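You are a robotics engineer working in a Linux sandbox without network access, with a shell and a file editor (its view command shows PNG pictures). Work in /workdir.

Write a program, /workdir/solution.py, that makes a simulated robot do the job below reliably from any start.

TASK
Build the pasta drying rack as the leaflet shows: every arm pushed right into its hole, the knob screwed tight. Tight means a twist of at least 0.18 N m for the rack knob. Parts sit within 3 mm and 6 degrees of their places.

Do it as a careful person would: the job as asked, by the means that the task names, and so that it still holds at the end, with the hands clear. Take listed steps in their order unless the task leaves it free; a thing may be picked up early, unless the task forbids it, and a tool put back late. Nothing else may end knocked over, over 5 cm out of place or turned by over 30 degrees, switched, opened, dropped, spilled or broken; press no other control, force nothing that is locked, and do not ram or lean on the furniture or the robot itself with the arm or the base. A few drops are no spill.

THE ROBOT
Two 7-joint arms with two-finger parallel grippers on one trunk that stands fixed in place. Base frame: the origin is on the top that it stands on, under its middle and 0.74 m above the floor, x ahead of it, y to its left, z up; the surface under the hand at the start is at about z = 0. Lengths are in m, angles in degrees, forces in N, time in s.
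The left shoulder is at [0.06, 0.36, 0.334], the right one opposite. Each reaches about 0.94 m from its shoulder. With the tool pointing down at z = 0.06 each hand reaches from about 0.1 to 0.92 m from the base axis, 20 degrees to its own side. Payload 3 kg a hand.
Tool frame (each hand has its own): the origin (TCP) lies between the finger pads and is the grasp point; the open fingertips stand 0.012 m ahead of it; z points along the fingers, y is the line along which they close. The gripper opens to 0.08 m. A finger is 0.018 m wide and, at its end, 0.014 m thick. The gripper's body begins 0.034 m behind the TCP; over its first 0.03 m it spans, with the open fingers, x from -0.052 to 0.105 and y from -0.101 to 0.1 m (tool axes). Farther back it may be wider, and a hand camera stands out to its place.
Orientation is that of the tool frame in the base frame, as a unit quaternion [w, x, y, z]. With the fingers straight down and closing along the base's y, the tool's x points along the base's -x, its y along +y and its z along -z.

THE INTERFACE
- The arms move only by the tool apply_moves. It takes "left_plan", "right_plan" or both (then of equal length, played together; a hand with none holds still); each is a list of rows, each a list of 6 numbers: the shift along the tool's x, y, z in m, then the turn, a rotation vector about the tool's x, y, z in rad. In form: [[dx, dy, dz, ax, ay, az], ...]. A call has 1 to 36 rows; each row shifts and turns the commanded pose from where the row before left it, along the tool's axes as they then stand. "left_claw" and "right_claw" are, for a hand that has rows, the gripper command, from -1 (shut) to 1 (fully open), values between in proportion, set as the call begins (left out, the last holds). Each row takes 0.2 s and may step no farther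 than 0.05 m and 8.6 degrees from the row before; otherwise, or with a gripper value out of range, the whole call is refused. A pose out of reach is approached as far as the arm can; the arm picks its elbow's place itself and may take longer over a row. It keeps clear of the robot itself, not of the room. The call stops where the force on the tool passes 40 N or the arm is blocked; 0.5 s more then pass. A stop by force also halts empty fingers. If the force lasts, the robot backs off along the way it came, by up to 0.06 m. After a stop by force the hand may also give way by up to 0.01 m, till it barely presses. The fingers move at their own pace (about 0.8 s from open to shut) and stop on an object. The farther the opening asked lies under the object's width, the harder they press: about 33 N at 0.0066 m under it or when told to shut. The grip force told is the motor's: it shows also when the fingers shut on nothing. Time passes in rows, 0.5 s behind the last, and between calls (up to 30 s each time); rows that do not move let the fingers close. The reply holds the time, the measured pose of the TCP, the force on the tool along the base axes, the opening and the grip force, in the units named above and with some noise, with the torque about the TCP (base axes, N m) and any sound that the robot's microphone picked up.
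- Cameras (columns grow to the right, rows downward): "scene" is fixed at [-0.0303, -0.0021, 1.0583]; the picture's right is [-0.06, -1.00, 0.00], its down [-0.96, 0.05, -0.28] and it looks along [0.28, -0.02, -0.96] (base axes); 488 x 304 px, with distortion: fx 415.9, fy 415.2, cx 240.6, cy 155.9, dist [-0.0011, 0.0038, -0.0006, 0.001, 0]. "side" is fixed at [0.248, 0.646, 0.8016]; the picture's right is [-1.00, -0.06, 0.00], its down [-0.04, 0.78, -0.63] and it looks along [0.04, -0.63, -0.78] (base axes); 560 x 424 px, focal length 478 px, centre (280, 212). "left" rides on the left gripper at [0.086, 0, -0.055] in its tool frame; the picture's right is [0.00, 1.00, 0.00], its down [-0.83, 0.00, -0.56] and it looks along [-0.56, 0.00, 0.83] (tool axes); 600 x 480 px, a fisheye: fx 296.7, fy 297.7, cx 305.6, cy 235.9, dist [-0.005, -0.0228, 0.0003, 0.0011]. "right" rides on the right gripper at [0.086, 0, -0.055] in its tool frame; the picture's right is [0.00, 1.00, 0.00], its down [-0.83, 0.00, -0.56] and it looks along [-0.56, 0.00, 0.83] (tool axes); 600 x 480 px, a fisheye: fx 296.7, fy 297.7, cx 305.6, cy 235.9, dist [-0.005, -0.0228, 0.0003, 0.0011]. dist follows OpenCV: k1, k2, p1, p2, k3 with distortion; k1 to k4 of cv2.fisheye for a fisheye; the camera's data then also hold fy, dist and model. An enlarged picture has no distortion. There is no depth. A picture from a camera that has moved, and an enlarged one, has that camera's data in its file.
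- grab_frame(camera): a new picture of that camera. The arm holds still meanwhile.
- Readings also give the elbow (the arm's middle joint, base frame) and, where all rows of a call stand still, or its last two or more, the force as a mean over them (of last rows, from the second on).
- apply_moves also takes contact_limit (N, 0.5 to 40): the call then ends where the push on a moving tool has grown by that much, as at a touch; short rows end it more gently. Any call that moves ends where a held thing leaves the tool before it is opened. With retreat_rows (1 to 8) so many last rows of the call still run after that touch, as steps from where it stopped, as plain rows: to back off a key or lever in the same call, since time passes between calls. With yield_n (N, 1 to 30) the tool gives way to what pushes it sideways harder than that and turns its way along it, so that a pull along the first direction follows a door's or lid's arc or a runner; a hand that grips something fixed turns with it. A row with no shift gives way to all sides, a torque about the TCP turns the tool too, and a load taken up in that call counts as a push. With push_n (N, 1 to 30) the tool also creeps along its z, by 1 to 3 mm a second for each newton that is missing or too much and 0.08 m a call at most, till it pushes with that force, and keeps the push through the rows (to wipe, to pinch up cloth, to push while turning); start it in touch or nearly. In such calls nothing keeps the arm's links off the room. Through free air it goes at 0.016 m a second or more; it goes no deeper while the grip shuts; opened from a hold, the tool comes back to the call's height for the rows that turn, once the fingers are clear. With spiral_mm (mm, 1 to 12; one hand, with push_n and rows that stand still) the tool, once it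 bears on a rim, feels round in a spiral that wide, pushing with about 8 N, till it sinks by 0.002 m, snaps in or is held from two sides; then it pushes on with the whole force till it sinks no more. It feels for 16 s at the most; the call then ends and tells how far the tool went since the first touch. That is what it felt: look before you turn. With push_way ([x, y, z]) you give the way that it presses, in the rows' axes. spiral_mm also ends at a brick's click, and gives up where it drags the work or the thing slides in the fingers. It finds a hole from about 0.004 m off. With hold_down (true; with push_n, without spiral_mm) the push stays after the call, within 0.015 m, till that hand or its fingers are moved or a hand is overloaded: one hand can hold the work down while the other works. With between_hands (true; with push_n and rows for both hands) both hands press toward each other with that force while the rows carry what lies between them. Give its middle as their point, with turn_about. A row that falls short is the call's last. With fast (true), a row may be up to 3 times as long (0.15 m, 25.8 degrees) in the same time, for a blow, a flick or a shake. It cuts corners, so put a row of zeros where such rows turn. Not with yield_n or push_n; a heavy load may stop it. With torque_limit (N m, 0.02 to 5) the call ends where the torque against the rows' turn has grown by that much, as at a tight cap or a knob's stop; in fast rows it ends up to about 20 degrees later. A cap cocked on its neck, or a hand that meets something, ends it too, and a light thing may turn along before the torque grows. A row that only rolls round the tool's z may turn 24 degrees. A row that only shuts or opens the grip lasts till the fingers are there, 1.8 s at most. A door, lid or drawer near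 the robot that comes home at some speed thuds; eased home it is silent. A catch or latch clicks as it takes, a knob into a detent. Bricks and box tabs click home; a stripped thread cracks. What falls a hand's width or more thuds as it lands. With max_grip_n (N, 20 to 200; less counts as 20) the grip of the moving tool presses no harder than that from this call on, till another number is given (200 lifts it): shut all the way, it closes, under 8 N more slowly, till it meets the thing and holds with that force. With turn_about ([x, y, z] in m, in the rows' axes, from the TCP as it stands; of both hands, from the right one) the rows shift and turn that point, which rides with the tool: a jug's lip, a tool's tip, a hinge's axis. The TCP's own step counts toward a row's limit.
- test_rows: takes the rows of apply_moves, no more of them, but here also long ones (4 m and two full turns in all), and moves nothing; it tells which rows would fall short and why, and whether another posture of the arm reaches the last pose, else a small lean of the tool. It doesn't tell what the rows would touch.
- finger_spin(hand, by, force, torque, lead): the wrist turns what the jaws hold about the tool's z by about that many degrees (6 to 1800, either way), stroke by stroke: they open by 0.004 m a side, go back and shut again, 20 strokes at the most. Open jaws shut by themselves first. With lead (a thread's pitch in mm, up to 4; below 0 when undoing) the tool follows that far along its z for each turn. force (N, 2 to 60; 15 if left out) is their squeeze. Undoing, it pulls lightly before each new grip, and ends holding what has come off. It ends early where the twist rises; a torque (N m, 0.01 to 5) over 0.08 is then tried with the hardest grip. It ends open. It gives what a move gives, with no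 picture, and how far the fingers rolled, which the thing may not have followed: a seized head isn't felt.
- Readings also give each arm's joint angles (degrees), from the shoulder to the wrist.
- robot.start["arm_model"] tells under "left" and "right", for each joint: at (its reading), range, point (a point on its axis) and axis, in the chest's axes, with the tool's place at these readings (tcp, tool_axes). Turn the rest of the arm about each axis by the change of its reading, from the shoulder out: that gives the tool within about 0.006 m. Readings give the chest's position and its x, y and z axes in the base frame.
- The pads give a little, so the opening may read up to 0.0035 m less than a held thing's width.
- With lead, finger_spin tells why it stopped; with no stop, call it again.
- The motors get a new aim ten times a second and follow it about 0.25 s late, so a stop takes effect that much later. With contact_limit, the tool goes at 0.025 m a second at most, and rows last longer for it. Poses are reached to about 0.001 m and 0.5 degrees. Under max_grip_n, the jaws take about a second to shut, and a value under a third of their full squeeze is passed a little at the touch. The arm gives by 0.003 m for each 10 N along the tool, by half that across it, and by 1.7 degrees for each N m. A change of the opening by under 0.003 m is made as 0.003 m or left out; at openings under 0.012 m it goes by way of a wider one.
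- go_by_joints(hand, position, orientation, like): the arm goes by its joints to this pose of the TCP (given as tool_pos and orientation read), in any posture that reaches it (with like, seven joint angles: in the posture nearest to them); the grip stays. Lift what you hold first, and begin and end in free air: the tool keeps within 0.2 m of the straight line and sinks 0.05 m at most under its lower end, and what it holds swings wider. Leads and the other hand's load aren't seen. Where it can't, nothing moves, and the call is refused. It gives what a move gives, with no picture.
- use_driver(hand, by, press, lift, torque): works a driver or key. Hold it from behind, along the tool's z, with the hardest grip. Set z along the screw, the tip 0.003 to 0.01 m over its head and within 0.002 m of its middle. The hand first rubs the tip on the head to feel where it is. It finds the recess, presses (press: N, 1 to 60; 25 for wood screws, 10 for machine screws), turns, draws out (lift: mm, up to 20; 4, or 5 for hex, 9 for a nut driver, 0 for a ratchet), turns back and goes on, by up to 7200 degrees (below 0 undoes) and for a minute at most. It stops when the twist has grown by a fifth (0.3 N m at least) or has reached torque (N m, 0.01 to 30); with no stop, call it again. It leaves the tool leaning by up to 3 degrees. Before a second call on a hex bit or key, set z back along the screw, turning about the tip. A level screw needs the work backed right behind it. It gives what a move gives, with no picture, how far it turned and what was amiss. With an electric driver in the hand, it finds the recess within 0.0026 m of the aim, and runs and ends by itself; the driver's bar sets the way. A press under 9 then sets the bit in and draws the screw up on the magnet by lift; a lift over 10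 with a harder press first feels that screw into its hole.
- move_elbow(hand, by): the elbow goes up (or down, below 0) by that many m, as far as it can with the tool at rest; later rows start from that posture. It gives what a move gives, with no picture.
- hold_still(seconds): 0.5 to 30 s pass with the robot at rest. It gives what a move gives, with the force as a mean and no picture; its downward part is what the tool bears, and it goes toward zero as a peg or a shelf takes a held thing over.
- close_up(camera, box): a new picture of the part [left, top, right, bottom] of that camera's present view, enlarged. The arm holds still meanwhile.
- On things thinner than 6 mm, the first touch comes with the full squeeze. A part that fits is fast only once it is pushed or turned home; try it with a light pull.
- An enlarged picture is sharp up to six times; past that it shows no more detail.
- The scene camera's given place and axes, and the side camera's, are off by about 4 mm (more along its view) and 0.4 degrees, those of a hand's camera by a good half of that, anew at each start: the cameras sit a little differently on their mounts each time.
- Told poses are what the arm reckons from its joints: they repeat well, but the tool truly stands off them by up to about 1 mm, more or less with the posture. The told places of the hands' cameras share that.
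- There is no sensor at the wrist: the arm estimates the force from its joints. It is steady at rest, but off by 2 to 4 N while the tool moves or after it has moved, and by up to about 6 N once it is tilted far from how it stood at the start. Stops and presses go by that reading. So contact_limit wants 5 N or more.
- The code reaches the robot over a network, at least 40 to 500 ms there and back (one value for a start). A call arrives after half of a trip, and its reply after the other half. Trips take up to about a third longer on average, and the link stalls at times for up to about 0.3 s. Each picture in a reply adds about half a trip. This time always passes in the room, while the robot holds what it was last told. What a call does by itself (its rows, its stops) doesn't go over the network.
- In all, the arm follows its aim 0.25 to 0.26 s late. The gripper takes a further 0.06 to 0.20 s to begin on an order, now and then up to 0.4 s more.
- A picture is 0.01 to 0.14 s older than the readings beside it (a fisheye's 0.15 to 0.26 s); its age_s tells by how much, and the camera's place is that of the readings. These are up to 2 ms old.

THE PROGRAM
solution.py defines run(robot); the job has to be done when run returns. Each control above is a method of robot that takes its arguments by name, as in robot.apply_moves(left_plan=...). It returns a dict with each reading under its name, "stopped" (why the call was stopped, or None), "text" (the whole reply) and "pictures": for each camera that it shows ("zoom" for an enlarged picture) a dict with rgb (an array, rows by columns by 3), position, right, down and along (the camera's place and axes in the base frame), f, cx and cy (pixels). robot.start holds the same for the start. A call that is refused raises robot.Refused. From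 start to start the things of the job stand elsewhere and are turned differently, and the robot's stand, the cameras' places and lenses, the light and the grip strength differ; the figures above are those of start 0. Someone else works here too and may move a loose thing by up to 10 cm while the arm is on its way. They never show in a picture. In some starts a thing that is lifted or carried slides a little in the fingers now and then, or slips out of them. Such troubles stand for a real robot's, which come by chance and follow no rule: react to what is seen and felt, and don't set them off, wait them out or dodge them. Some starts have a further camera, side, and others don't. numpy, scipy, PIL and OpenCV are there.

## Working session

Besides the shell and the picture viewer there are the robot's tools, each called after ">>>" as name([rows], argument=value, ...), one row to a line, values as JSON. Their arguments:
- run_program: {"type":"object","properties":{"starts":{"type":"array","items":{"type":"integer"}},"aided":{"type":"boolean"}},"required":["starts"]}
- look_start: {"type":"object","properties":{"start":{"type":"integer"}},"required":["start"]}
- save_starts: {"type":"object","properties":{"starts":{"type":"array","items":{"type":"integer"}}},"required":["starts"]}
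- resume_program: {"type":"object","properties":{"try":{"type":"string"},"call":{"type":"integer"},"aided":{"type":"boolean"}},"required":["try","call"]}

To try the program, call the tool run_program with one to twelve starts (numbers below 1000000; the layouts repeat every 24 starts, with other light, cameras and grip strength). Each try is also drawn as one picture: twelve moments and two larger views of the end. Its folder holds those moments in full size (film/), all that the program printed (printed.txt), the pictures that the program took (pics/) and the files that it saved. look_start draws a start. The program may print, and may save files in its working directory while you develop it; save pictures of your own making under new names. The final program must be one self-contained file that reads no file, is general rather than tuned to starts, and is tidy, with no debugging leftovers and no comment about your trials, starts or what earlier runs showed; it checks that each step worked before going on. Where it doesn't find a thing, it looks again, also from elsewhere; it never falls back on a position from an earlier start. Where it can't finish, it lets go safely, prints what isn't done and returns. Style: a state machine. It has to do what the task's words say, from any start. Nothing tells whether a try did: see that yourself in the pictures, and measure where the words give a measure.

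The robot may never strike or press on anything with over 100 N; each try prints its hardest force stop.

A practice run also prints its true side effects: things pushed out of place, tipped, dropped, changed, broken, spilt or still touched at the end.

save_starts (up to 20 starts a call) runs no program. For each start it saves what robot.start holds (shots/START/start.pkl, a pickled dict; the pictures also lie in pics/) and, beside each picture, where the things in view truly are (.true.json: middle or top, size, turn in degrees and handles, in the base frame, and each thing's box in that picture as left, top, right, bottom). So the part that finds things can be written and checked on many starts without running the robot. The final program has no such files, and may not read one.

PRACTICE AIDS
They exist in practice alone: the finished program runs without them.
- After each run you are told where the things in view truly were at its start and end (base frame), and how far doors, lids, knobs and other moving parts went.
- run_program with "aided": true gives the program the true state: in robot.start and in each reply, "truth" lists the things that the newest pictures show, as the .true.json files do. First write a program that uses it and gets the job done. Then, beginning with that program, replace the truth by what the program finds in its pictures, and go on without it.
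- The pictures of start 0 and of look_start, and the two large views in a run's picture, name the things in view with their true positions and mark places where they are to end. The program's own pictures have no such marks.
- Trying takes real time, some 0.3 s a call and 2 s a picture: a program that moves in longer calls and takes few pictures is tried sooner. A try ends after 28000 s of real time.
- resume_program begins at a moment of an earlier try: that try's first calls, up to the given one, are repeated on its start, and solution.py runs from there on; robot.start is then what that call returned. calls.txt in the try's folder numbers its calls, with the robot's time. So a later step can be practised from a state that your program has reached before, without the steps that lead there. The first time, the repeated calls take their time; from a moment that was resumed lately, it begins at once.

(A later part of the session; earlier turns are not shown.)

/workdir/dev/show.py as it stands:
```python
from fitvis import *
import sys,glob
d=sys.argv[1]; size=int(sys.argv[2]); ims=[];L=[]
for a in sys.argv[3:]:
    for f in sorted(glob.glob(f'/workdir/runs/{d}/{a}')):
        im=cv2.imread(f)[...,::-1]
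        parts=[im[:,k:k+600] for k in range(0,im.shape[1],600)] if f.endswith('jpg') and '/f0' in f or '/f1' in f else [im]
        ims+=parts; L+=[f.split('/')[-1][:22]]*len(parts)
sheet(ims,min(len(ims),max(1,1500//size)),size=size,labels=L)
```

```bash
cd /workdir && sed -n '/254.1 c126 STOP/,$p' runs/043_start75/log.txt | grep -vE ' (grip|stand|hub|peep|arm|on_post) q|feel|pressed|enter|shut|arm \(|INSERT|CHOOSE -> PICK arm' | grep -E 'knob|close_look|SETBACK|SEARCH ->' | cut -c7-200 | head -60; grep -B3 -A1 '^126 ' runs/043_start75/moves.txt | cut -c1-220
```

```text
 261.9 c126 SETBACK set_down the knob slipped out
 476.1 c201 SETBACK search no knob is to be found
 497.4 c210   fit close_look q0.91 s1.00 p[354.2, -145.5, 33.0] d[-6.0, 1.2, 0.0] [0.1, -2.9, -0.0] yaw-3.5 
 497.4 c210   fit close_look q0.43 s1.00 p[364.6, -147.3, 31.2] d[-2.8, -0.3, -10.3] [2.3, -5.6, 0.0] yaw7.6 
 497.4 c210 SEARCH -> CHOOSE arm(0.391,0.240,23,q1.29) arm(0.390,0.400,21,q1.36) arm(0.392,0.321,22,q1.32) arm(0.391,0.361,22,q1.31) whi(0.480,0.524,15,q1.13) arm(0.390,-0.167,24,q1.32) arm(0.39
 646.7 c291 CHOOSE -> PICK knob [354.2, -145.5, 33.0] left SET_DOWN None score -0.62 q[45.0, 34.0, 10.0, 104.0, 11.0, 56.0, -139.0]
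 668.8 c299 SETBACK pick the knob is not where it was
 673.2 c303   fit close_look q0.91 s1.00 p[313.7, -36.4, 18.8] d[1.2, 3.1, 0.3] [4.1, -1.6, 0.0] yaw-27.6 
 673.2 c303   fit close_look q0.55 s1.00 p[319.3, -28.5, 21.4] d[0.8, -2.1, -10.3] [-4.7, -0.6, 0.0] yaw-30.0 
 673.2 c303 SEARCH -> CHOOSE arm(0.390,0.400,21,q1.36) arm(0.392,0.321,22,q1.32) arm(0.391,0.361,22,q1.31) whi(0.480,0.524,15,q1.13) arm(0.391,-0.326,23,q1.19) arm(0.390,-0.286,24,q1.33) red(0.0
1111.2 c565 SETBACK pick the hand met something at the red hub
1131.2 c575 SEARCH -> CHOOSE arm(0.390,0.400,21,q1.36) arm(0.391,-0.326,23,q1.19) arm(0.390,-0.286,24,q1.33) arm(0.391,0.439,22,q1.37) arm(0.176,0.719,14,q1.17) kno(0.314,-0.036,19,q0.91) red(0.
1413.8 c738 SETBACK choose the next knob can't be reached
1419.1 c742   fit close_look q0.84 s1.00 p[313.0, -36.3, 13.3] d[0.3, 0.1, -0.2] [0.7, -0.9, -0.0] yaw-27.8 
1419.1 c742   fit close_look q0.53 s1.00 p[318.5, -28.2, 15.1] d[0.2, -0.5, -9.8] [-8.4, -1.4, 0.0] yaw-30.5 
1419.1 c742 SEARCH -> CHOOSE arm(0.176,0.719,14,q1.17) kno(0.313,-0.036,13,q0.84)
1419.1 c742 SETBACK choose the next knob can't be reached
1436.4 c749   fit close_look q0.77 s1.00 p[313.2, -34.2, 13.9] d[0.6, 0.6, -0.1] [0.7, -0.2, -0.0] yaw-27.7 
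1436.4 c749   fit close_look q0.45 s1.00 p[319.3, -25.8, 16.7] d[0.5, -0.2, -10.7] [-4.3, -3.4, -0.0] yaw-31.7 
1436.4 c749 SEARCH -> CHOOSE arm(0.176,0.719,14,q1.17) kno(0.313,-0.034,14,q0.77)
1436.4 c749 SETBACK choose the next knob can't be reached
1673.6 c832 SETBACK search no knob is to be found
1886.4 c902 SETBACK search no knob is to be found
122 250.3 apply l 12 [249.6, -305.4, 32.6] [-0.138, -0.601, 0.78, -0.104] F [-0.4, 0.8, 1.9] M [0.04, 0.07, 0.14] w 0.0495 q [34.7, 57.6, 38.9, 100.3, -49.4, 22.1, -185.4] 
123 251.7 apply l 1 [249.8, -305.5, 33.0] [-0.137, -0.601, 0.78, -0.105] F [-0.7, 0.6, 2.1] M [0.07, -0.05, 0.16] w 0.0328 q [34.6, 57.6, 38.9, 100.3, -49.4, 22.2, -185.4] 
124 254.1 apply l 8 [257.6, -280.1, 102.7] [-0.139, -0.597, 0.783, -0.106] F [0.0, 0.3, 1.1] M [-0.04, -0.01, 0.11] w 0.0328 q [26.7, 47.8, 45.3, 109.3, -44.6, 24.5, -188.7] 
126 261.9 go_by l 0 [324.6, -238.8, 210.8] [0.098, 0.885, -0.448, 0.085] F [-0.9, -0.5, 1.1] M [0.1, -0.02, 0.08] w 0.0 q [23.8, 27.9, 44.0, 113.4, -28.5, 33.9, -149.6] stopped (left hand): the held thing left the tool; 
127 263.9 go_by l 0 [288.9, -203.1, 370.3] [0.095, 0.895, -0.371, 0.229] F [0.1, -1.1, 0.5] M [0.12, -0.05, 0.05] w 0.0 q [49.9, -2.3, 19.2, 124.2, -19.7, 33.1, -141.5] 
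```

View /workdir/runs/043_start75/film.png

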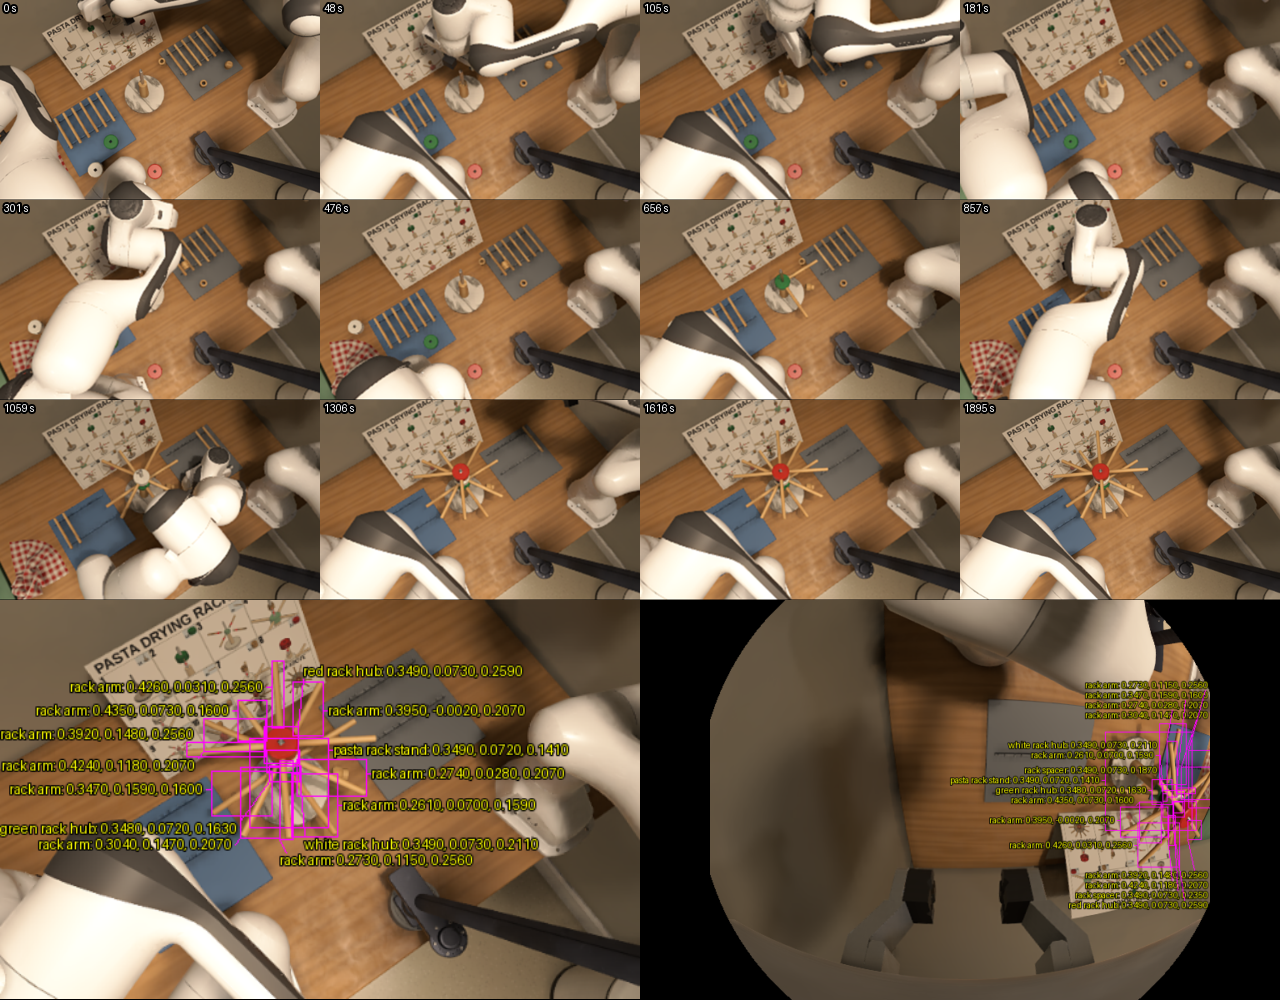

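```bash
cd /workdir && ctx(){ echo "--- $1 $2"; grep -B$3 -A$4 -m1 -E "$2" runs/043_start$1/log.txt | cut -c7-${5:-190}; }; ctx 54 'thread the spacer slipped' 1 22; ctx 50 'insert out of reach' 8 12; ctx 56 'made out' 7 8; ctx 53 'missed the spacer' 5 9; ctx 75 'met something at the red' 7 1; ctx 63 'SOUND' 6 3
```

```text
--- 54 thread the spacer slipped
 953.7 c574 SOUND heard: thud
 956.2 c574 SETBACK thread the spacer slipped out
 956.2 c574 RECOVER -> CHOOSE 
 956.2 c574 CHOOSE -> SEARCH 
 960.2 c576   at left 0.82 [508.1, 312.3, 369.9] dq 1.0
 968.0 c579   at left 0.77 [429.9, 309.8, 390.0] dq 2.0
 975.9 c582   at left 0.86 [444.2, 464.9, 389.8] dq 0.0
 985.3 c585   at left 0.94 [290.6, 260.1, 389.2] dq 1.0
 993.3 c588   at left 0.90 [479.9, 70.3, 389.5] dq 3.0
 993.3 c590   fit close_look q0.73 s1.00 p[537.4, 69.1, 16.8] d[-1.0, 0.6, -0.1] [-0.8, -1.4, 0.0] yaw167.4 
 993.3 c590   fit close_look q0.73 s1.00 p[537.4, 69.1, 16.8] d[-1.0, -0.6, 0.1] [-0.8, 1.4, -0.0] yaw166.6 
 993.3 c590 SEARCH -> CHOOSE arm(0.392,-0.460,24,q0.00) arm(0.392,0.238,23,q1.33) kno(0.281,-0.536,24,q1.08) arm(0.394,-0.500,22,q1.19) arm(0.397,-0.540,23,q1.07) red(0.252,0.246,20,q1
 993.3 c590 SETBACK choose the next spacer can't be reached
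 993.3 c590 RECOVER -> CHOOSE 
 993.3 c590 CHOOSE -> SEARCH 
1002.0 c592   at left 0.87 [502.6, 34.0, 370.1] dq 4.0
1002.0 c594   fit close_look q0.90 s1.00 p[537.6, 69.0, 17.0] d[0.5, 0.3, 0.2] [-0.5, -0.6, -0.0] yaw179.1 
1002.0 c594   fit close_look q0.90 s1.00 p[537.6, 69.0, 17.0] d[0.5, -0.3, -0.2] [-0.5, 0.6, 0.0] yaw179.1 
1002.0 c594 SEARCH -> CHOOSE arm(0.392,-0.460,24,q0.00) arm(0.392,0.238,23,q1.33) kno(0.281,-0.536,24,q1.08) arm(0.394,-0.500,22,q1.19) arm(0.397,-0.540,23,q1.07) red(0.252,0.246,20,q1
1002.0 c594 CHOOSE -> MOVE_STAND 
1002.0 c594 MOVE_STAND -> CHOOSE 
1002.0 c594 SETBACK choose the next spacer can't be reached
1002.0 c594 RECOVER -> CHOOSE 
1002.0 c594 CHOOSE -> SEARCH 
--- 50 insert out of reach
 455.6 c242 INSERT -> CHOOSE 
 455.6 c242 CHOOSE -> PICK arm [374.3, -360.1, 20.5] left INSERT (0, 0) score -0.80 q[66.0, 61.0, 3.0, 58.0, -3.0, 62.0, -106.0]
 477.7 c249   at left 0.23 [356.4, -361.5, 99.7] dq 1.0
 477.7 c250   fit pick q0.96 s1.00 p[374.3, -361.8, 24.5] d[3.9, 1.6, -0.1] [0.1, 0.8, 0.0] yaw-174.5 
 482.6 c252   feel left -0.3 F [0.2, -0.2, -0.2] off [-0.3, 0.2, 0.3]
 484.0 c253   shut 0.0106
 486.4 c255   fit grip q0.82 s0.91 p[375.6, -362.7, 99.7] d[0.1, 0.6, -0.3] [0.0, 0.3, 0.0] yaw-155.7 
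 486.4 c255 PICK -> INSERT 
 486.4 c255 SETBACK insert out of reach
 486.4 c255 RECOVER -> INSERT 
 486.4 c255 SETBACK insert out of reach
 486.4 c255 RECOVER -> CHOOSE 
 486.4 c255 CHOOSE -> SET_DOWN 
 498.0 c261   at left 0.91 [575.6, 357.3, 92.1] dq 2.0
 499.2 c263 STOP apply_moves stopped in row 10 (left hand): the force on the tool changed by as much as was asked
 502.0 c263   feel left 7.4 F [0.0, -0.8, -0.3] off [-0.7, 1.2, -7.4]
 505.2 c265 SET_DOWN -> CHOOSE 
 505.2 c265 CHOOSE -> SEARCH 
 509.1 c267   at left 0.93 [526.0, 332.1, 368.9] dq 1.0
 509.1 c268 SEARCH -> CHOOSE arm(0.391,0.079,25,q1.34) arm(0.384,-0.443,21,q1.25) arm(0.391,0.120,24,q1.35) arm(0.391,0.160,24,q1.34) arm(0.391,0.241,22,q1.32) arm(0.391,0.200,23,q1.34
 509.1 c268 CHOOSE -> PICK arm [391.5, 79.5, 25.2] left INSERT (0, 0) score 0.73 q[-19.0, 15.0, 55.0, 149.0, -29.0, 25.0, -119.0]
--- 56 made out
 150.8 c86 CHOOSE -> PICK spacer [253.2, -290.5, 19.3] left SET_DOWN None score 0.02 q[56.0, 45.0, 15.0, 88.0, 6.0, 56.0, 4.0]
 166.3 c92   at left 0.02 [275.2, -286.6, 100.4] dq 1.0
 166.3 c93   fit pick q0.70 s1.00 p[252.3, -289.4, 18.3] d[-0.8, 1.5, -0.3] [5.4, -0.7, 0.0] yaw5.1 
 171.2 c95   feel left -0.8 F [1.6, 0.3, 2.2] off [-0.6, -0.1, 0.8]
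 173.0 c96   shut 0.0293
 175.3 c98   fit grip q0.41 s0.97 p[274.1, -291.3, 89.3] d[-0.4, -0.3, 0.1] [0.1, -4.0, 0.1] yaw5.8 
 175.3 c98   fit grip q0.40 s0.97 p[274.2, -291.8, 88.9] d[-1.0, -0.4, 0.4] [0.2, -4.6, 0.2] yaw5.9 
 175.3 c98 SETBACK pick the spacer can't be made out in the fingers
 175.3 c98 RECOVER -> SET_DOWN 
 196.7 c104   at left 0.81 [517.7, 504.7, 88.4] dq 1.0
 197.9 c106 STOP apply_moves stopped in row 8 (left hand): the force on the tool changed by as much as was asked
 200.3 c106   feel left 9.6 F [-1.6, -0.3, 2.1] off [5.5, 0.0, -7.9]
 203.2 c108 SET_DOWN -> CHOOSE 
 203.2 c108 CHOOSE -> PICK spacer [189.2, -433.4, 18.4] right SET_DOWN None score -0.71 q[64.0, 64.0, -87.0, 164.0, 63.0, 92.0, -33.0]
 219.3 c115   at right -0.71 [215.4, -472.9, 97.1] dq 3.0
 219.3 c116   fit pick q0.70 s1.00 p[188.8, -432.8, 21.5] d[-0.5, 0.6, 3.2] [-1.7, 3.7, 0.0] yaw-0.1 
--- 53 missed the spacer
 401.3 c254 INSERT -> CHOOSE 
 401.3 c254 CHOOSE -> PICK spacer [261.6, -351.7, 17.3] left THREAD None score 0.14 q[59.0, 66.0, 18.0, 50.0, 2.0, 77.0, 53.0]
 417.1 c261   at left 0.14 [287.7, -356.7, 97.7] dq 2.0
 417.1 c262   fit pick q0.76 s1.00 p[261.0, -350.6, 21.1] d[-0.7, 1.0, 3.8] [0.9, -2.0, -0.0] yaw0.0 
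 421.4 c264   feel left 0.4 F [0.2, 0.2, -1.5] off [-0.1, 0.3, -0.4]
 424.4 c266 SETBACK pick the fingers missed the spacer
 426.0 c267 RECOVER -> CHOOSE 
 426.0 c267 CHOOSE -> SEARCH 
 430.4 c270   at left 0.69 [297.1, -315.1, 369.3] dq 1.0
 430.4 c271 SEARCH -> CHOOSE arm(0.391,0.219,24,q1.34) red(0.246,0.202,22,q1.43) whi(0.248,0.331,17,q0.95) arm(0.391,0.339,21,q1.29) arm(0.391,0.299,22,q1.33) arm(0.391,0.258,22,q1.32)
 430.4 c271 CHOOSE -> PICK spacer [248.4, -421.8, 19.5] right THREAD None score 0.02 q[-88.0, -49.0, 83.0, 170.0, 65.0, 68.0, -26.0]
 439.3 c272 REFUSED go_by_joints it found no way there; nothing moved
 452.1 c278   at right 0.02 [265.9, -439.1, 100.6] dq 2.0
 452.1 c279   fit pick q0.67 s1.00 p[249.0, -421.0, 21.0] d[0.6, 0.8, 1.5] [0.1, 0.0, 0.0] yaw0.0 
 456.4 c281   feel left -1.1 F [0.4, 0.1, 0.6] off [-0.1, -0.6, 1.1]
--- 75 met something at the red
 180.8 c91   at left 0.86 [481.8, 473.7, 369.6] dq 1.0
 180.8 c92 SEARCH -> CHOOSE arm(0.391,0.240,23,q1.29) arm(0.392,-0.247,23,q1.32) arm(0.391,-0.206,23,q1.35) arm(0.391,-0.166,23,q1.28) arm(0.391,-0.126,23,q1.27) spa(0.429,-0.073,14,q1
 180.8 c92 CHOOSE -> PICK red hub [57.0, 215.2, 14.9] right SET_DOWN None score -0.49 q[9.0, 63.0, 62.0, 131.0, -115.0, 20.0, -144.0]
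 203.3 c99   at right -0.49 [75.7, 175.3, 84.5] dq 2.0
 203.3 c100   fit pick q0.97 s1.00 p[55.4, 214.8, 14.4] d[-1.6, -0.4, -0.4] [-2.1, 2.1, -0.0] yaw-0.0 
 208.2 c102   feel left 7.3 F [0.2, 1.3, 2.3] off [0.4, 0.1, -7.3]
 209.6 c103   feel left 7.4 F [0.4, 1.4, 2.3] off [0.3, 0.2, -7.3]
 209.6 c103 SETBACK pick the hand met something at the red hub
 211.2 c104 RECOVER -> CHOOSE 
--- 63 SOUND
 248.9 c132 PICK -> THREAD 
 253.1 c134   at right 0.97 [280.5, -80.5, 353.5] dq 1.0
 253.1 c136   fit stand q0.87 s1.00 p[255.0, -98.2, -0.2] d[-0.2, -0.2, -0.1] [0.0, -0.0, -0.0] yaw-18.1 
 253.1 c137   fit grip q0.90 s1.00 p[280.3, -81.0, 344.4] d[-0.2, 0.1, -0.1] [0.0, 0.0, -0.0] yaw-18.4 
 253.1 c137   fit grip q0.85 s1.00 p[280.3, -81.0, 344.4] d[0.0, -0.0, 0.0] [0.0, -0.0, -1.0] yaw71.5 
 261.0 c139   feel left -0.6 F [2.0, 3.9, 2.1] off [0.8, -0.1, 0.4]
 261.0 c140 SOUND heard: thud
 264.8 c143   fit on_post q0.92 s0.95 p[254.8, -98.2, 162.8] d[-0.2, -0.0, -0.0] [-0.2, 0.2, 0.0] yaw-18.1 
 264.8 c143 THREAD -> CHOOSE 
 264.8 c143 CHOOSE -> PICK arm [389.9, 40.0, 22.2] right INSERT (0, 0) score 0.90 q[71.0, 19.0, -19.0, 134.0, 13.0, 28.0, -138.0]
```

```bash
cd /workdir && grep -E '^10[0-4] ' runs/043_start75/moves.txt | cut -c1-260; sed -n '/1013.6 c598 SETBACK/,+14p' runs/043_start54/log.txt | cut -c7-170; grep -E '^(1111|1102|110[3-9]|111[01])' <(cut -c7- runs/043_start75/log.txt) | cut -c1-170 | head; grep -A9 -m1 '1131.2 c575 CHOOSE' runs/043_start75/log.txt | cut -c7-170; ./py dev/show.py 043_start56 400 'f0098*' 'f0093*'; cp dev/v.png /tmp/a.png; ./py dev/show.py 043_start54 400 'f0594*';  ./py -c "
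import cv2,numpy as np
a=cv2.imread('/tmp/a.png'); b=cv2.imread('/workdir/dev/v.png'); cv2.imwrite('/workdir/dev/v.png',np.hstack([a[:400,:800],b[:400,:400]]))"
```

```text
101 205.1 apply r 2 [64.5, 196.8, 51.1] [-0.258, 0.474, 0.827, 0.156] F [0.5, -1.6, 2.4] M [0.05, -0.11, -0.02] w 0.0741 q [16.5, 65.3, 56.5, 124.8, -112.5, 16.8, -144.7] 
102 208.2 apply r 12 [57.2, 211.4, 29.6] [-0.253, 0.478, 0.826, 0.157] F [0.2, 1.3, 2.3] M [-0.06, -0.25, 0.15] w 0.0741 q [20.0, 68.9, 55.2, 120.7, -114.9, 18.2, -142.9] 
103 209.6 apply r 3 [57.3, 211.4, 29.6] [-0.253, 0.478, 0.826, 0.157] F [0.4, 1.4, 2.3] M [-0.07, -0.24, 0.15] w 0.0741 q [20.0, 68.9, 55.2, 120.7, -114.9, 18.2, -142.9] 
104 211.2 apply r 4 [73.9, 174.7, 82.8] [-0.258, 0.473, 0.827, 0.161] F [-1.7, 0.6, -0.3] M [-0.09, -0.22, -0.1] w 0.0741 q [11.5, 59.4, 59.2, 130.6, -110.2, 15.1, -145.1] 
1013.6 c598 SETBACK choose the next spacer can't be reached
1013.6 c598 RECOVER -> CHOOSE 
1013.6 c598 CHOOSE -> SEARCH 
1024.2 c600   at left 0.77 [502.4, 103.6, 369.3] dq 1.0
1033.5 c603   at left 0.92 [429.6, 120.3, 389.9] dq 1.0
1033.5 c605   fit close_look q0.70 s1.00 p[538.0, 69.2, 16.3] d[-0.6, 0.5, -0.3] [0.0, 1.4, -0.0] yaw-170.1 
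1033.5 c605   fit close_look q0.71 s1.00 p[538.0, 69.2, 16.3] d[-0.6, -0.5, 0.3] [0.0, -1.4, 0.0] yaw-170.3 
1033.5 c605 SEARCH -> CHOOSE arm(0.392,-0.460,24,q0.00) arm(0.392,0.238,23,q1.33) kno(0.281,-0.536,24,q1.08) arm(0.394,-0.500,22,q1.19) arm(0.397,-0.540,23,q1.07) r
1033.5 c605 CHOOSE -> MOVE_STAND 
1033.5 c605 MOVE_STAND -> CHOOSE 
1033.5 c605 CHOOSE -> PICK spacer [538.0, 69.2, 16.3] left SET_DOWN None score -1.21 q[6.0, 22.0, 21.0, 133.0, -133.0, 10.0, -201.0]
1048.0 c609   at left -1.21 [485.7, 86.1, 86.6] dq 2.0
1048.0 c610   fit pick q0.59 s1.00 p[536.3, 68.5, 16.1] d[0.2, 0.7, 1.7] [0.4, -0.3, 0.0] yaw-174.5 
1049.6 c612 STOP apply_moves stopped in row 12 (left hand): the force on the tool changed by as much as was asked
1052.8 c612   feel left 4.6 F [3.3, 0.3, -1.7] off [0.6, 0.3, -4.6]
1104.2 c561   at right -0.92 [74.5, 195.3, 92.2] dq 4.0
1104.2 c562   fit pick q0.75 s1.00 p[55.7, 214.0, 12.7] d[0.6, 0.7, -0.4] [0.2, -0.9, 0.0] yaw0.0 
1109.1 c564   feel left 19.4 F [-0.8, -0.5, 3.0] off [-0.4, 0.4, -19.4]
1111.2 c565   feel left 19.4 F [-0.8, -0.8, 2.9] off [-0.4, 0.4, -19.4]
1111.2 c565 SETBACK pick the hand met something at the red hub
1131.2 c575 CHOOSE -> PICK red hub [56.9, 214.2, 17.5] left SET_DOWN None score -0.40 q[144.0, -13.0, -67.0, 169.0, -10.0, 53.0, 33.0]
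1140.9 c578   at left -0.40 [68.8, 167.0, 93.8] dq 5.0
1140.9 c579   fit pick q0.96 s1.00 p[54.8, 214.2, 13.3] d[-2.7, -0.3, -3.8] [-4.4, 8.5, -0.0] yaw-0.0 
1145.8 c581   feel left 0.3 F [1.8, -0.1, -0.4] off [0.2, -1.3, -0.3]
1147.7 c582   shut 0.0554
1149.9 c584   fit grip q0.91 s0.93 p[66.8, 171.4, 74.4] d[0.2, -1.5, -0.5] [-0.0, 0.1, -0.0] yaw-0.5 
1149.9 c584   fit grip q0.86 s0.94 p[66.8, 171.4, 74.4] d[-0.0, -0.0, 0.0] [-0.0, 0.0, -0.3] yaw7.2 
1149.9 c584 PICK -> SET_DOWN 
1164.2 c589   at left 0.88 [550.5, 468.3, 95.5] dq 0.0
1165.4 c591 STOP apply_moves stopped in row 10 (left hand): the force on the tool changed by as much as was asked
```

View /workdir/dev/v.png

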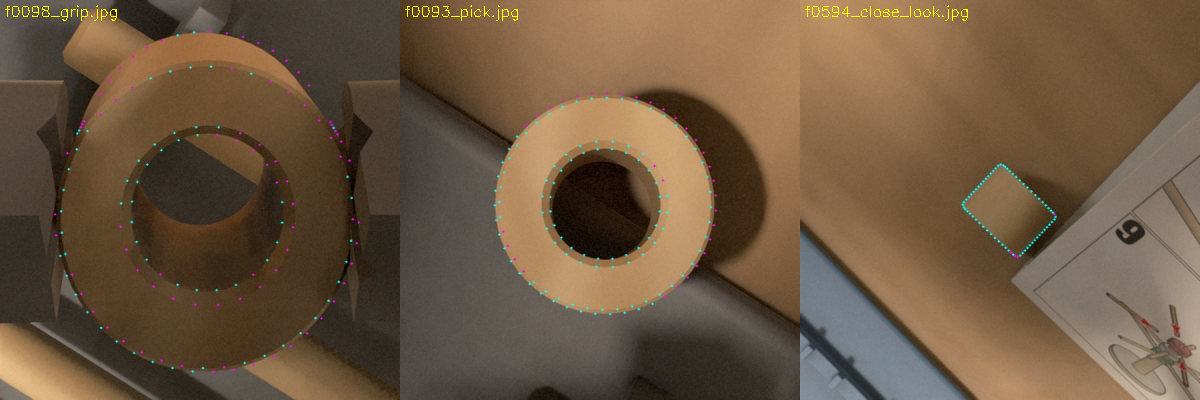

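```bash
cd /workdir && wc -l src/*.py && cat src/05_const.py src/10_geom.py src/70_choose.py
```

```text
    11 src/00_head.py
    15 src/05_const.py
    99 src/10_geom.py
   127 src/20_arm.py
   134 src/30_space.py
   109 src/40_camera.py
   124 src/42_shape.py
   132 src/44_fit.py
   124 src/46_kit.py
   179 src/48_find.py
   112 src/50_body.py
   204 src/52_plan.py
    64 src/54_bench.py
   209 src/60_worker.py
   127 src/65_gauge.py
   180 src/70_choose.py
   367 src/90_job.py
  2317 total
# Sizes of the kit's parts, in m.
BASE_RADIUS, BASE_HEIGHT, SEAT_HEIGHT = 0.0849, 0.021, 0.15
POST_SIDE, POST_BEVEL, POST_TOP, STUD_TOP, STUD_PITCH = 0.01, 0.0004, 0.2692, 0.281, 0.00125
HUB_RADIUS, HUB_HEIGHT, HUB_SQUARE, HOLE_RIM, HOLE_DEPTH = 0.029, 0.026, 0.0106, 0.0069, 0.018
SPACER_RADIUS, SPACER_HEIGHT, SPACER_BORE = 0.015, 0.022, 0.0075
DOWEL_RADIUS, DOWEL_LENGTH, DROOP = 0.006, 0.15, np.radians(2)
KNOB_RADIUS, KNOB_HEIGHT = 0.017, 0.034
LEAFLET_SIZE, LEAFLET_LEAN = np.array([0, 0.423, 0.306]), np.radians(61)

SAFE_HEIGHT = 0.36  # of the tool, over all that stands on the table
LEAST_GAP = 0.004  # between the robot and what it passes
UPRIGHT = 0.6  # the greatest tilt, in rad, of a part that still stands on its foot
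MOST_PLAY = 0.003  # by which an arm may stand out of its seat
KNOB_TORQUE = 0.27  # N m: tight with a margin
PATIENCE = 8  # setbacks at one step before the job is given up
# ---------------------------------------------------------------- geometry

UP = np.array([0.0, 0.0, 1.0])
HANDS = ("left", "right")


def other_hand(hand):
    return HANDS[1 - HANDS.index(hand)]


def unit(v):
    v = np.asarray(v, float)
    return v / np.linalg.norm(v, axis=-1, keepdims=True)


def rot(vector):
    """Rotation matrix of a rotation vector."""
    return Rotation.from_rotvec(vector).as_matrix()


def rotvec(matrix):
    return Rotation.from_matrix(matrix).as_rotvec()


def heading(angle):
    """Level unit vector at this angle from the base's x."""
    return np.array([np.cos(angle), np.sin(angle), 0.0])


def bearing(v):
    return float(np.arctan2(v[1], v[0]))


def wrap(angle, period=2 * np.pi):
    return (angle + period / 2) % period - period / 2


def between(a, b):
    """Angle between two directions."""
    return float(np.arccos(np.clip(unit(a) @ unit(b), -1, 1)))


def flat(v):
    return np.array([v[0], v[1], 0.0])


def axes(z, x):
    """Right-handed axes with this z, and with x as near to the given one as can be."""
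    z = unit(z)
    x = unit(x - (x @ z) * z)
    return np.column_stack([x, np.cross(z, x), z])


def ball(centre, radius):
    """Points that span a ball."""
    return centre + radius * np.vstack([np.eye(3), -np.eye(3)])


class Pose:
    """A rigid frame: origin p and axes R."""

    def __init__(self, p=(0, 0, 0), R=None):
        self.p = np.array(p, float)
        self.R = np.eye(3) if R is None else np.array(R, float)

    x = property(lambda self: self.R[:, 0])
    y = property(lambda self: self.R[:, 1])
    z = property(lambda self: self.R[:, 2])

    def __mul__(self, other):
        return Pose(self.p + self.R @ other.p, self.R @ other.R)

    def __call__(self, points):
        return self.p + np.asarray(points, float) @ self.R.T

    def inverse(self):
        return Pose(-self.R.T @ self.p, self.R.T)

    def shifted(self, by):
        return Pose(self.p + by, self.R)

    def turned(self, vector, about=None):
        """This frame turned by a rotation vector (outer axes) about a point."""
        turn = rot(vector)
        about = self.p if about is None else about
        return Pose(about + turn @ (self.p - about), turn @ self.R)

    def toward(self, other, share):
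        return Pose(self.p + share * (other.p - self.p), rot(share * rotvec(other.R @ self.R.T)) @ self.R)

    def gap(self, other):
        """Distance and angle to another frame."""
        return np.linalg.norm(other.p - self.p), np.linalg.norm(rotvec(self.R.T @ other.R))


def pointing_down(position, facing, lean=0.0):
    """Tool pose whose camera looks toward the bearing 'facing'; lean tips the fingers that way."""
    ahead = heading(facing)
    return Pose(position, axes(np.sin(lean) * ahead - np.cos(lean) * UP, -np.cos(lean) * ahead - np.sin(lean) * UP))
# ---------------------------------------------------------------- choosing what to do

LEANS = np.radians([0, -20, 20, -35, -50, -60])


class Errand:
    """A part to take by this reach, the state that puts it away, and the hole that it is for, if any."""

    def __init__(self, part, reach, then, score, hole=None):
        self.part, self.reach, self.then, self.score, self.hole = part, reach, then, score, hole


def worth(option):
    return option.score if option else -2.0


def easiest(planner):
    """The score of the hand that has it easier, or of the first that has it easy."""
    left = worth(planner(HANDS[0]))
    return left if left > 0.3 else max(left, worth(planner(HANDS[1])))


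def scattered(spots, merit, spacing, count):
    """The best of the spots that lie so far apart."""
    chosen = []
    for spot in spots[np.argsort(-merit)]:
        if len(chosen) < count and all(np.linalg.norm(spot - other) > spacing for other in chosen):
            chosen.append(spot)
    return chosen


class Chooser:
    """Works out which hand does what, and what has to be moved first so that every step can be reached."""

    def __init__(self, worker):
        self.worker, self.bench = worker, worker.bench

    def insertion(self, hand, hole, grips=ARM_GRIPS, rack=None):
        rack = rack or self.bench.rack
        return self.worker.plan(hand, insertions(rack, hole, grips), self.bench.solids(rack, hole[0]))

    def threading(self, hand, grip, rack=None):
        rack = rack or self.bench.rack
        return self.worker.plan(hand, threadings(rack, grip), self.bench.solids(rack, bare=True))

    def hardest_hole(self, pose, holes, floor=-np.inf):
        """How easy the hardest of the holes would be to fill with the stand at this pose; below the floor, any will do."""
        score, shoulders = np.inf, [self.worker.body.arms[hand].shoulder for hand in HANDS]
        outward = {hole: Rack(pose).arm(hole).p for hole in holes}
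        for hole in sorted(outward, key=lambda hole: np.linalg.norm(outward[hole] - shoulders, axis=1).min()):
            rack = Rack(pose, hole[0] + 1, set(Rack(pose).holes(hole[0] + 1)) - {hole})
            score = min(score, easiest(lambda hand: self.insertion(hand, hole, rack=rack)))
            if score < floor:
                break
        return score

    def better_site(self):
        """A pose near by for the stand, if there is too little room round it where it is."""
        bench, here, holes = self.bench, self.bench.rack.pose, self.bench.rack.holes()
        score, site = self.hardest_hole(here, set(holes) - bench.rack.filled), None
        fixed = sum((arm.foot for arm in self.worker.body.arms.values()), bench.room.solids)
        spots = bench.free_spots(BASE_RADIUS + 0.006, bench.rack.solids())
        passing = bench.clutter().distance(np.linspace(here.p, spots, 8)[1:] + BASE_HEIGHT * UP).min(0)
        spots = spots[(np.linalg.norm(spots - here.p, axis=1) > 0.02) & (passing > BASE_RADIUS + 0.002)]
        merit = 3 * np.minimum(fixed.distance(spots + 0.3 * UP), 0.26) - np.linalg.norm(spots - here.p, axis=1)
        for spot in scattered(spots, merit, 0.03, 12):
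            if score > 0:
                break
            there = self.hardest_hole(Pose(spot, here.R), holes, score + 0.15)
            if there > score + 0.15:
                score, site = there, Pose(spot, here.R)
        return site

    def stacking(self, part, rack):
        """The errand that puts a part on the post of this rack."""
        errands = []
        for hand in HANDS:
            take = self.worker.plan(hand, round_grasps(part, LEANS[:1 if part.kind is KNOB else 3]), self.bench.solids(rack, part))
            put = take and self.threading(hand, take.way.grip, rack)
            if put:
                then = State.SCREW if part.kind is KNOB else State.THREAD
                errands.append(Errand(part, take, then, take.score + min(put.score - 0.5, 0)))
        return best(errands)

    def next_errand(self):
        """The next step of the leaflet, or a part that has to be moved first."""
        rack = self.bench.rack
        if errand := self.clearing():
            return errand
        if rack.open_holes():
            return self.arming()
        part = self.bench.loose(STACK[rack.height])[0]
        return self.stacking(part, rack) or self.shifting(part)

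    def clearing(self):
        """The errand that moves a part from where it could hardly be taken when its turn comes, if there is one."""
        rack = self.bench.rack
        for level in range(rack.height, len(STACK)):
            kind = STACK[level]
            part = self.bench.loose(kind)[STACK[rack.height:level].count(kind)]
            if part.tilt > UPRIGHT:
                return self.turning(part)
            later = 1 if part.handy else worth(self.stacking(part, rack.before(level)))
            if later < 0.25 and worth(now := self.shifting(part)) > later + 0.3:
                return now
            part.handy = later > -1
        return None

    def shifting(self, part):
        """The errand that takes a part, by whatever grip will do, to where it can be taken properly."""
        ways = arm_grasps(part, AWKWARD_ARM_GRIPS) if part.kind is ARM else round_grasps(part, LEANS, (0, 0.008))
        take = self.worker.plan_either(ways, self.bench.solids(leave_out=part))
        return take and Errand(part, take, State.SET_DOWN, take.score)

    def turning(self, part):
        """The errand that turns a fallen part by a quarter, from its head onto its side or from there onto its foot."""
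        errands, solids = [], self.bench.solids(leave_out=part)
        for lean in np.radians([40, 50, 60, 70] if part.tilt < np.pi - UPRIGHT else [130, 140, 150]):
            for sign in (-1, 1):
                take = self.worker.plan_either(turning_grasps(part, sign * lean), solids)
                put = take and self.setting_down(take.hand, Part(part.kind, take.way.grip))
                if put:
                    errands.append(Errand(part, take, State.SET_DOWN, take.score + put.score))
        return best(errands)

    def setting_down(self, hand, held):
        """The reach that puts a held part on a bare spot where it is easily taken, even beside the finished rack."""
        bench, rack, kind = self.bench, self.bench.rack.before(len(STACK) - 1), held.kind
        spots = bench.free_spots(max(kind.radius, kind.half) + 0.014)
        solids = sum((arm.foot for arm in self.worker.body.arms.values()), bench.solids(rack))
        span = np.linalg.norm(spots - flat(self.worker.body.arms[hand].shoulder), axis=1)
        merit = 3 * np.minimum(solids.distance(spots + 0.17 * UP), 0.14) - np.abs(span - 0.45) / 3
        reach = None
        for spot in spots[np.argsort(-merit)[:40:5]]:
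            reach = best([reach, self.worker.plan(hand, settings(held, spot), bench.solids(rack))])
            if worth(reach) > 0.2:
                break
        return reach

    def taking(self, hand, part, grips=ARM_GRIPS, rack=None):
        return self.worker.plan(hand, arm_grasps(part, grips), self.bench.solids(rack, part))

    def access(self, part, rack):
        """How easily a loose arm could be taken beside this rack."""
        return easiest(lambda hand: self.taking(hand, part, rack=rack))

    def arming(self):
        """The errand that gets an arm toward an open hole; those that the rack would come to overhang go first."""
        rack, arms = self.bench.rack, self.bench.loose(ARM)
        puts = {(hand, hole): self.insertion(hand, hole) for hand in HANDS for hole in rack.open_holes()}
        if not any(puts.values()):
            return None
        for part in arms:
            part.handy = part.handy or self.access(part, rack.before(len(STACK) - 1)) > 0.1
        urgent = [part for part in arms if not part.handy]
        for parts, spared in ((urgent, urgent), (arms, [])):
            if errand := self.fitting(parts, puts, spared) or next(filter(None, map(self.shifting, parts)), None):
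                return errand
        return None

    def fitting(self, parts, puts, spared):
        """The errand that puts one of these arms, rather an early one, into a hole that leaves the spared ones in reach."""
        rack, found = self.bench.rack, None
        blocks = {hole: {part for part in spared if self.access(part, Rack(rack.pose, rack.height, rack.filled | {hole})) < -0.3}
                  for hole in rack.open_holes()}
        for rank, part in enumerate(parts):
            holes = [hole for hole in blocks if blocks[hole] <= {part}]
            for hand in HANDS if holes else ():
                hole = max(holes, key=lambda hole: min(worth(puts[hand, hole]), 0.4) - worth(puts[other_hand(hand), hole]) / 3)
                put = puts[hand, hole]
                take = put and self.taking(hand, part, [(put.way.grip, 0)])
                if put and worth(take) < 0.2:
                    take = self.taking(hand, part)
                    put = take and self.insertion(hand, hole, [(take.way.grip, 0)])
                if take and put:
                    score = min(take.score, put.score) + (take.score + put.score) / 4 - 0.1 * rank
                    found = best([found, Errand(part, take, State.INSERT, score, hole)])
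            if worth(found) > 0.35 - 0.1 * rank:
                break
        return found
```

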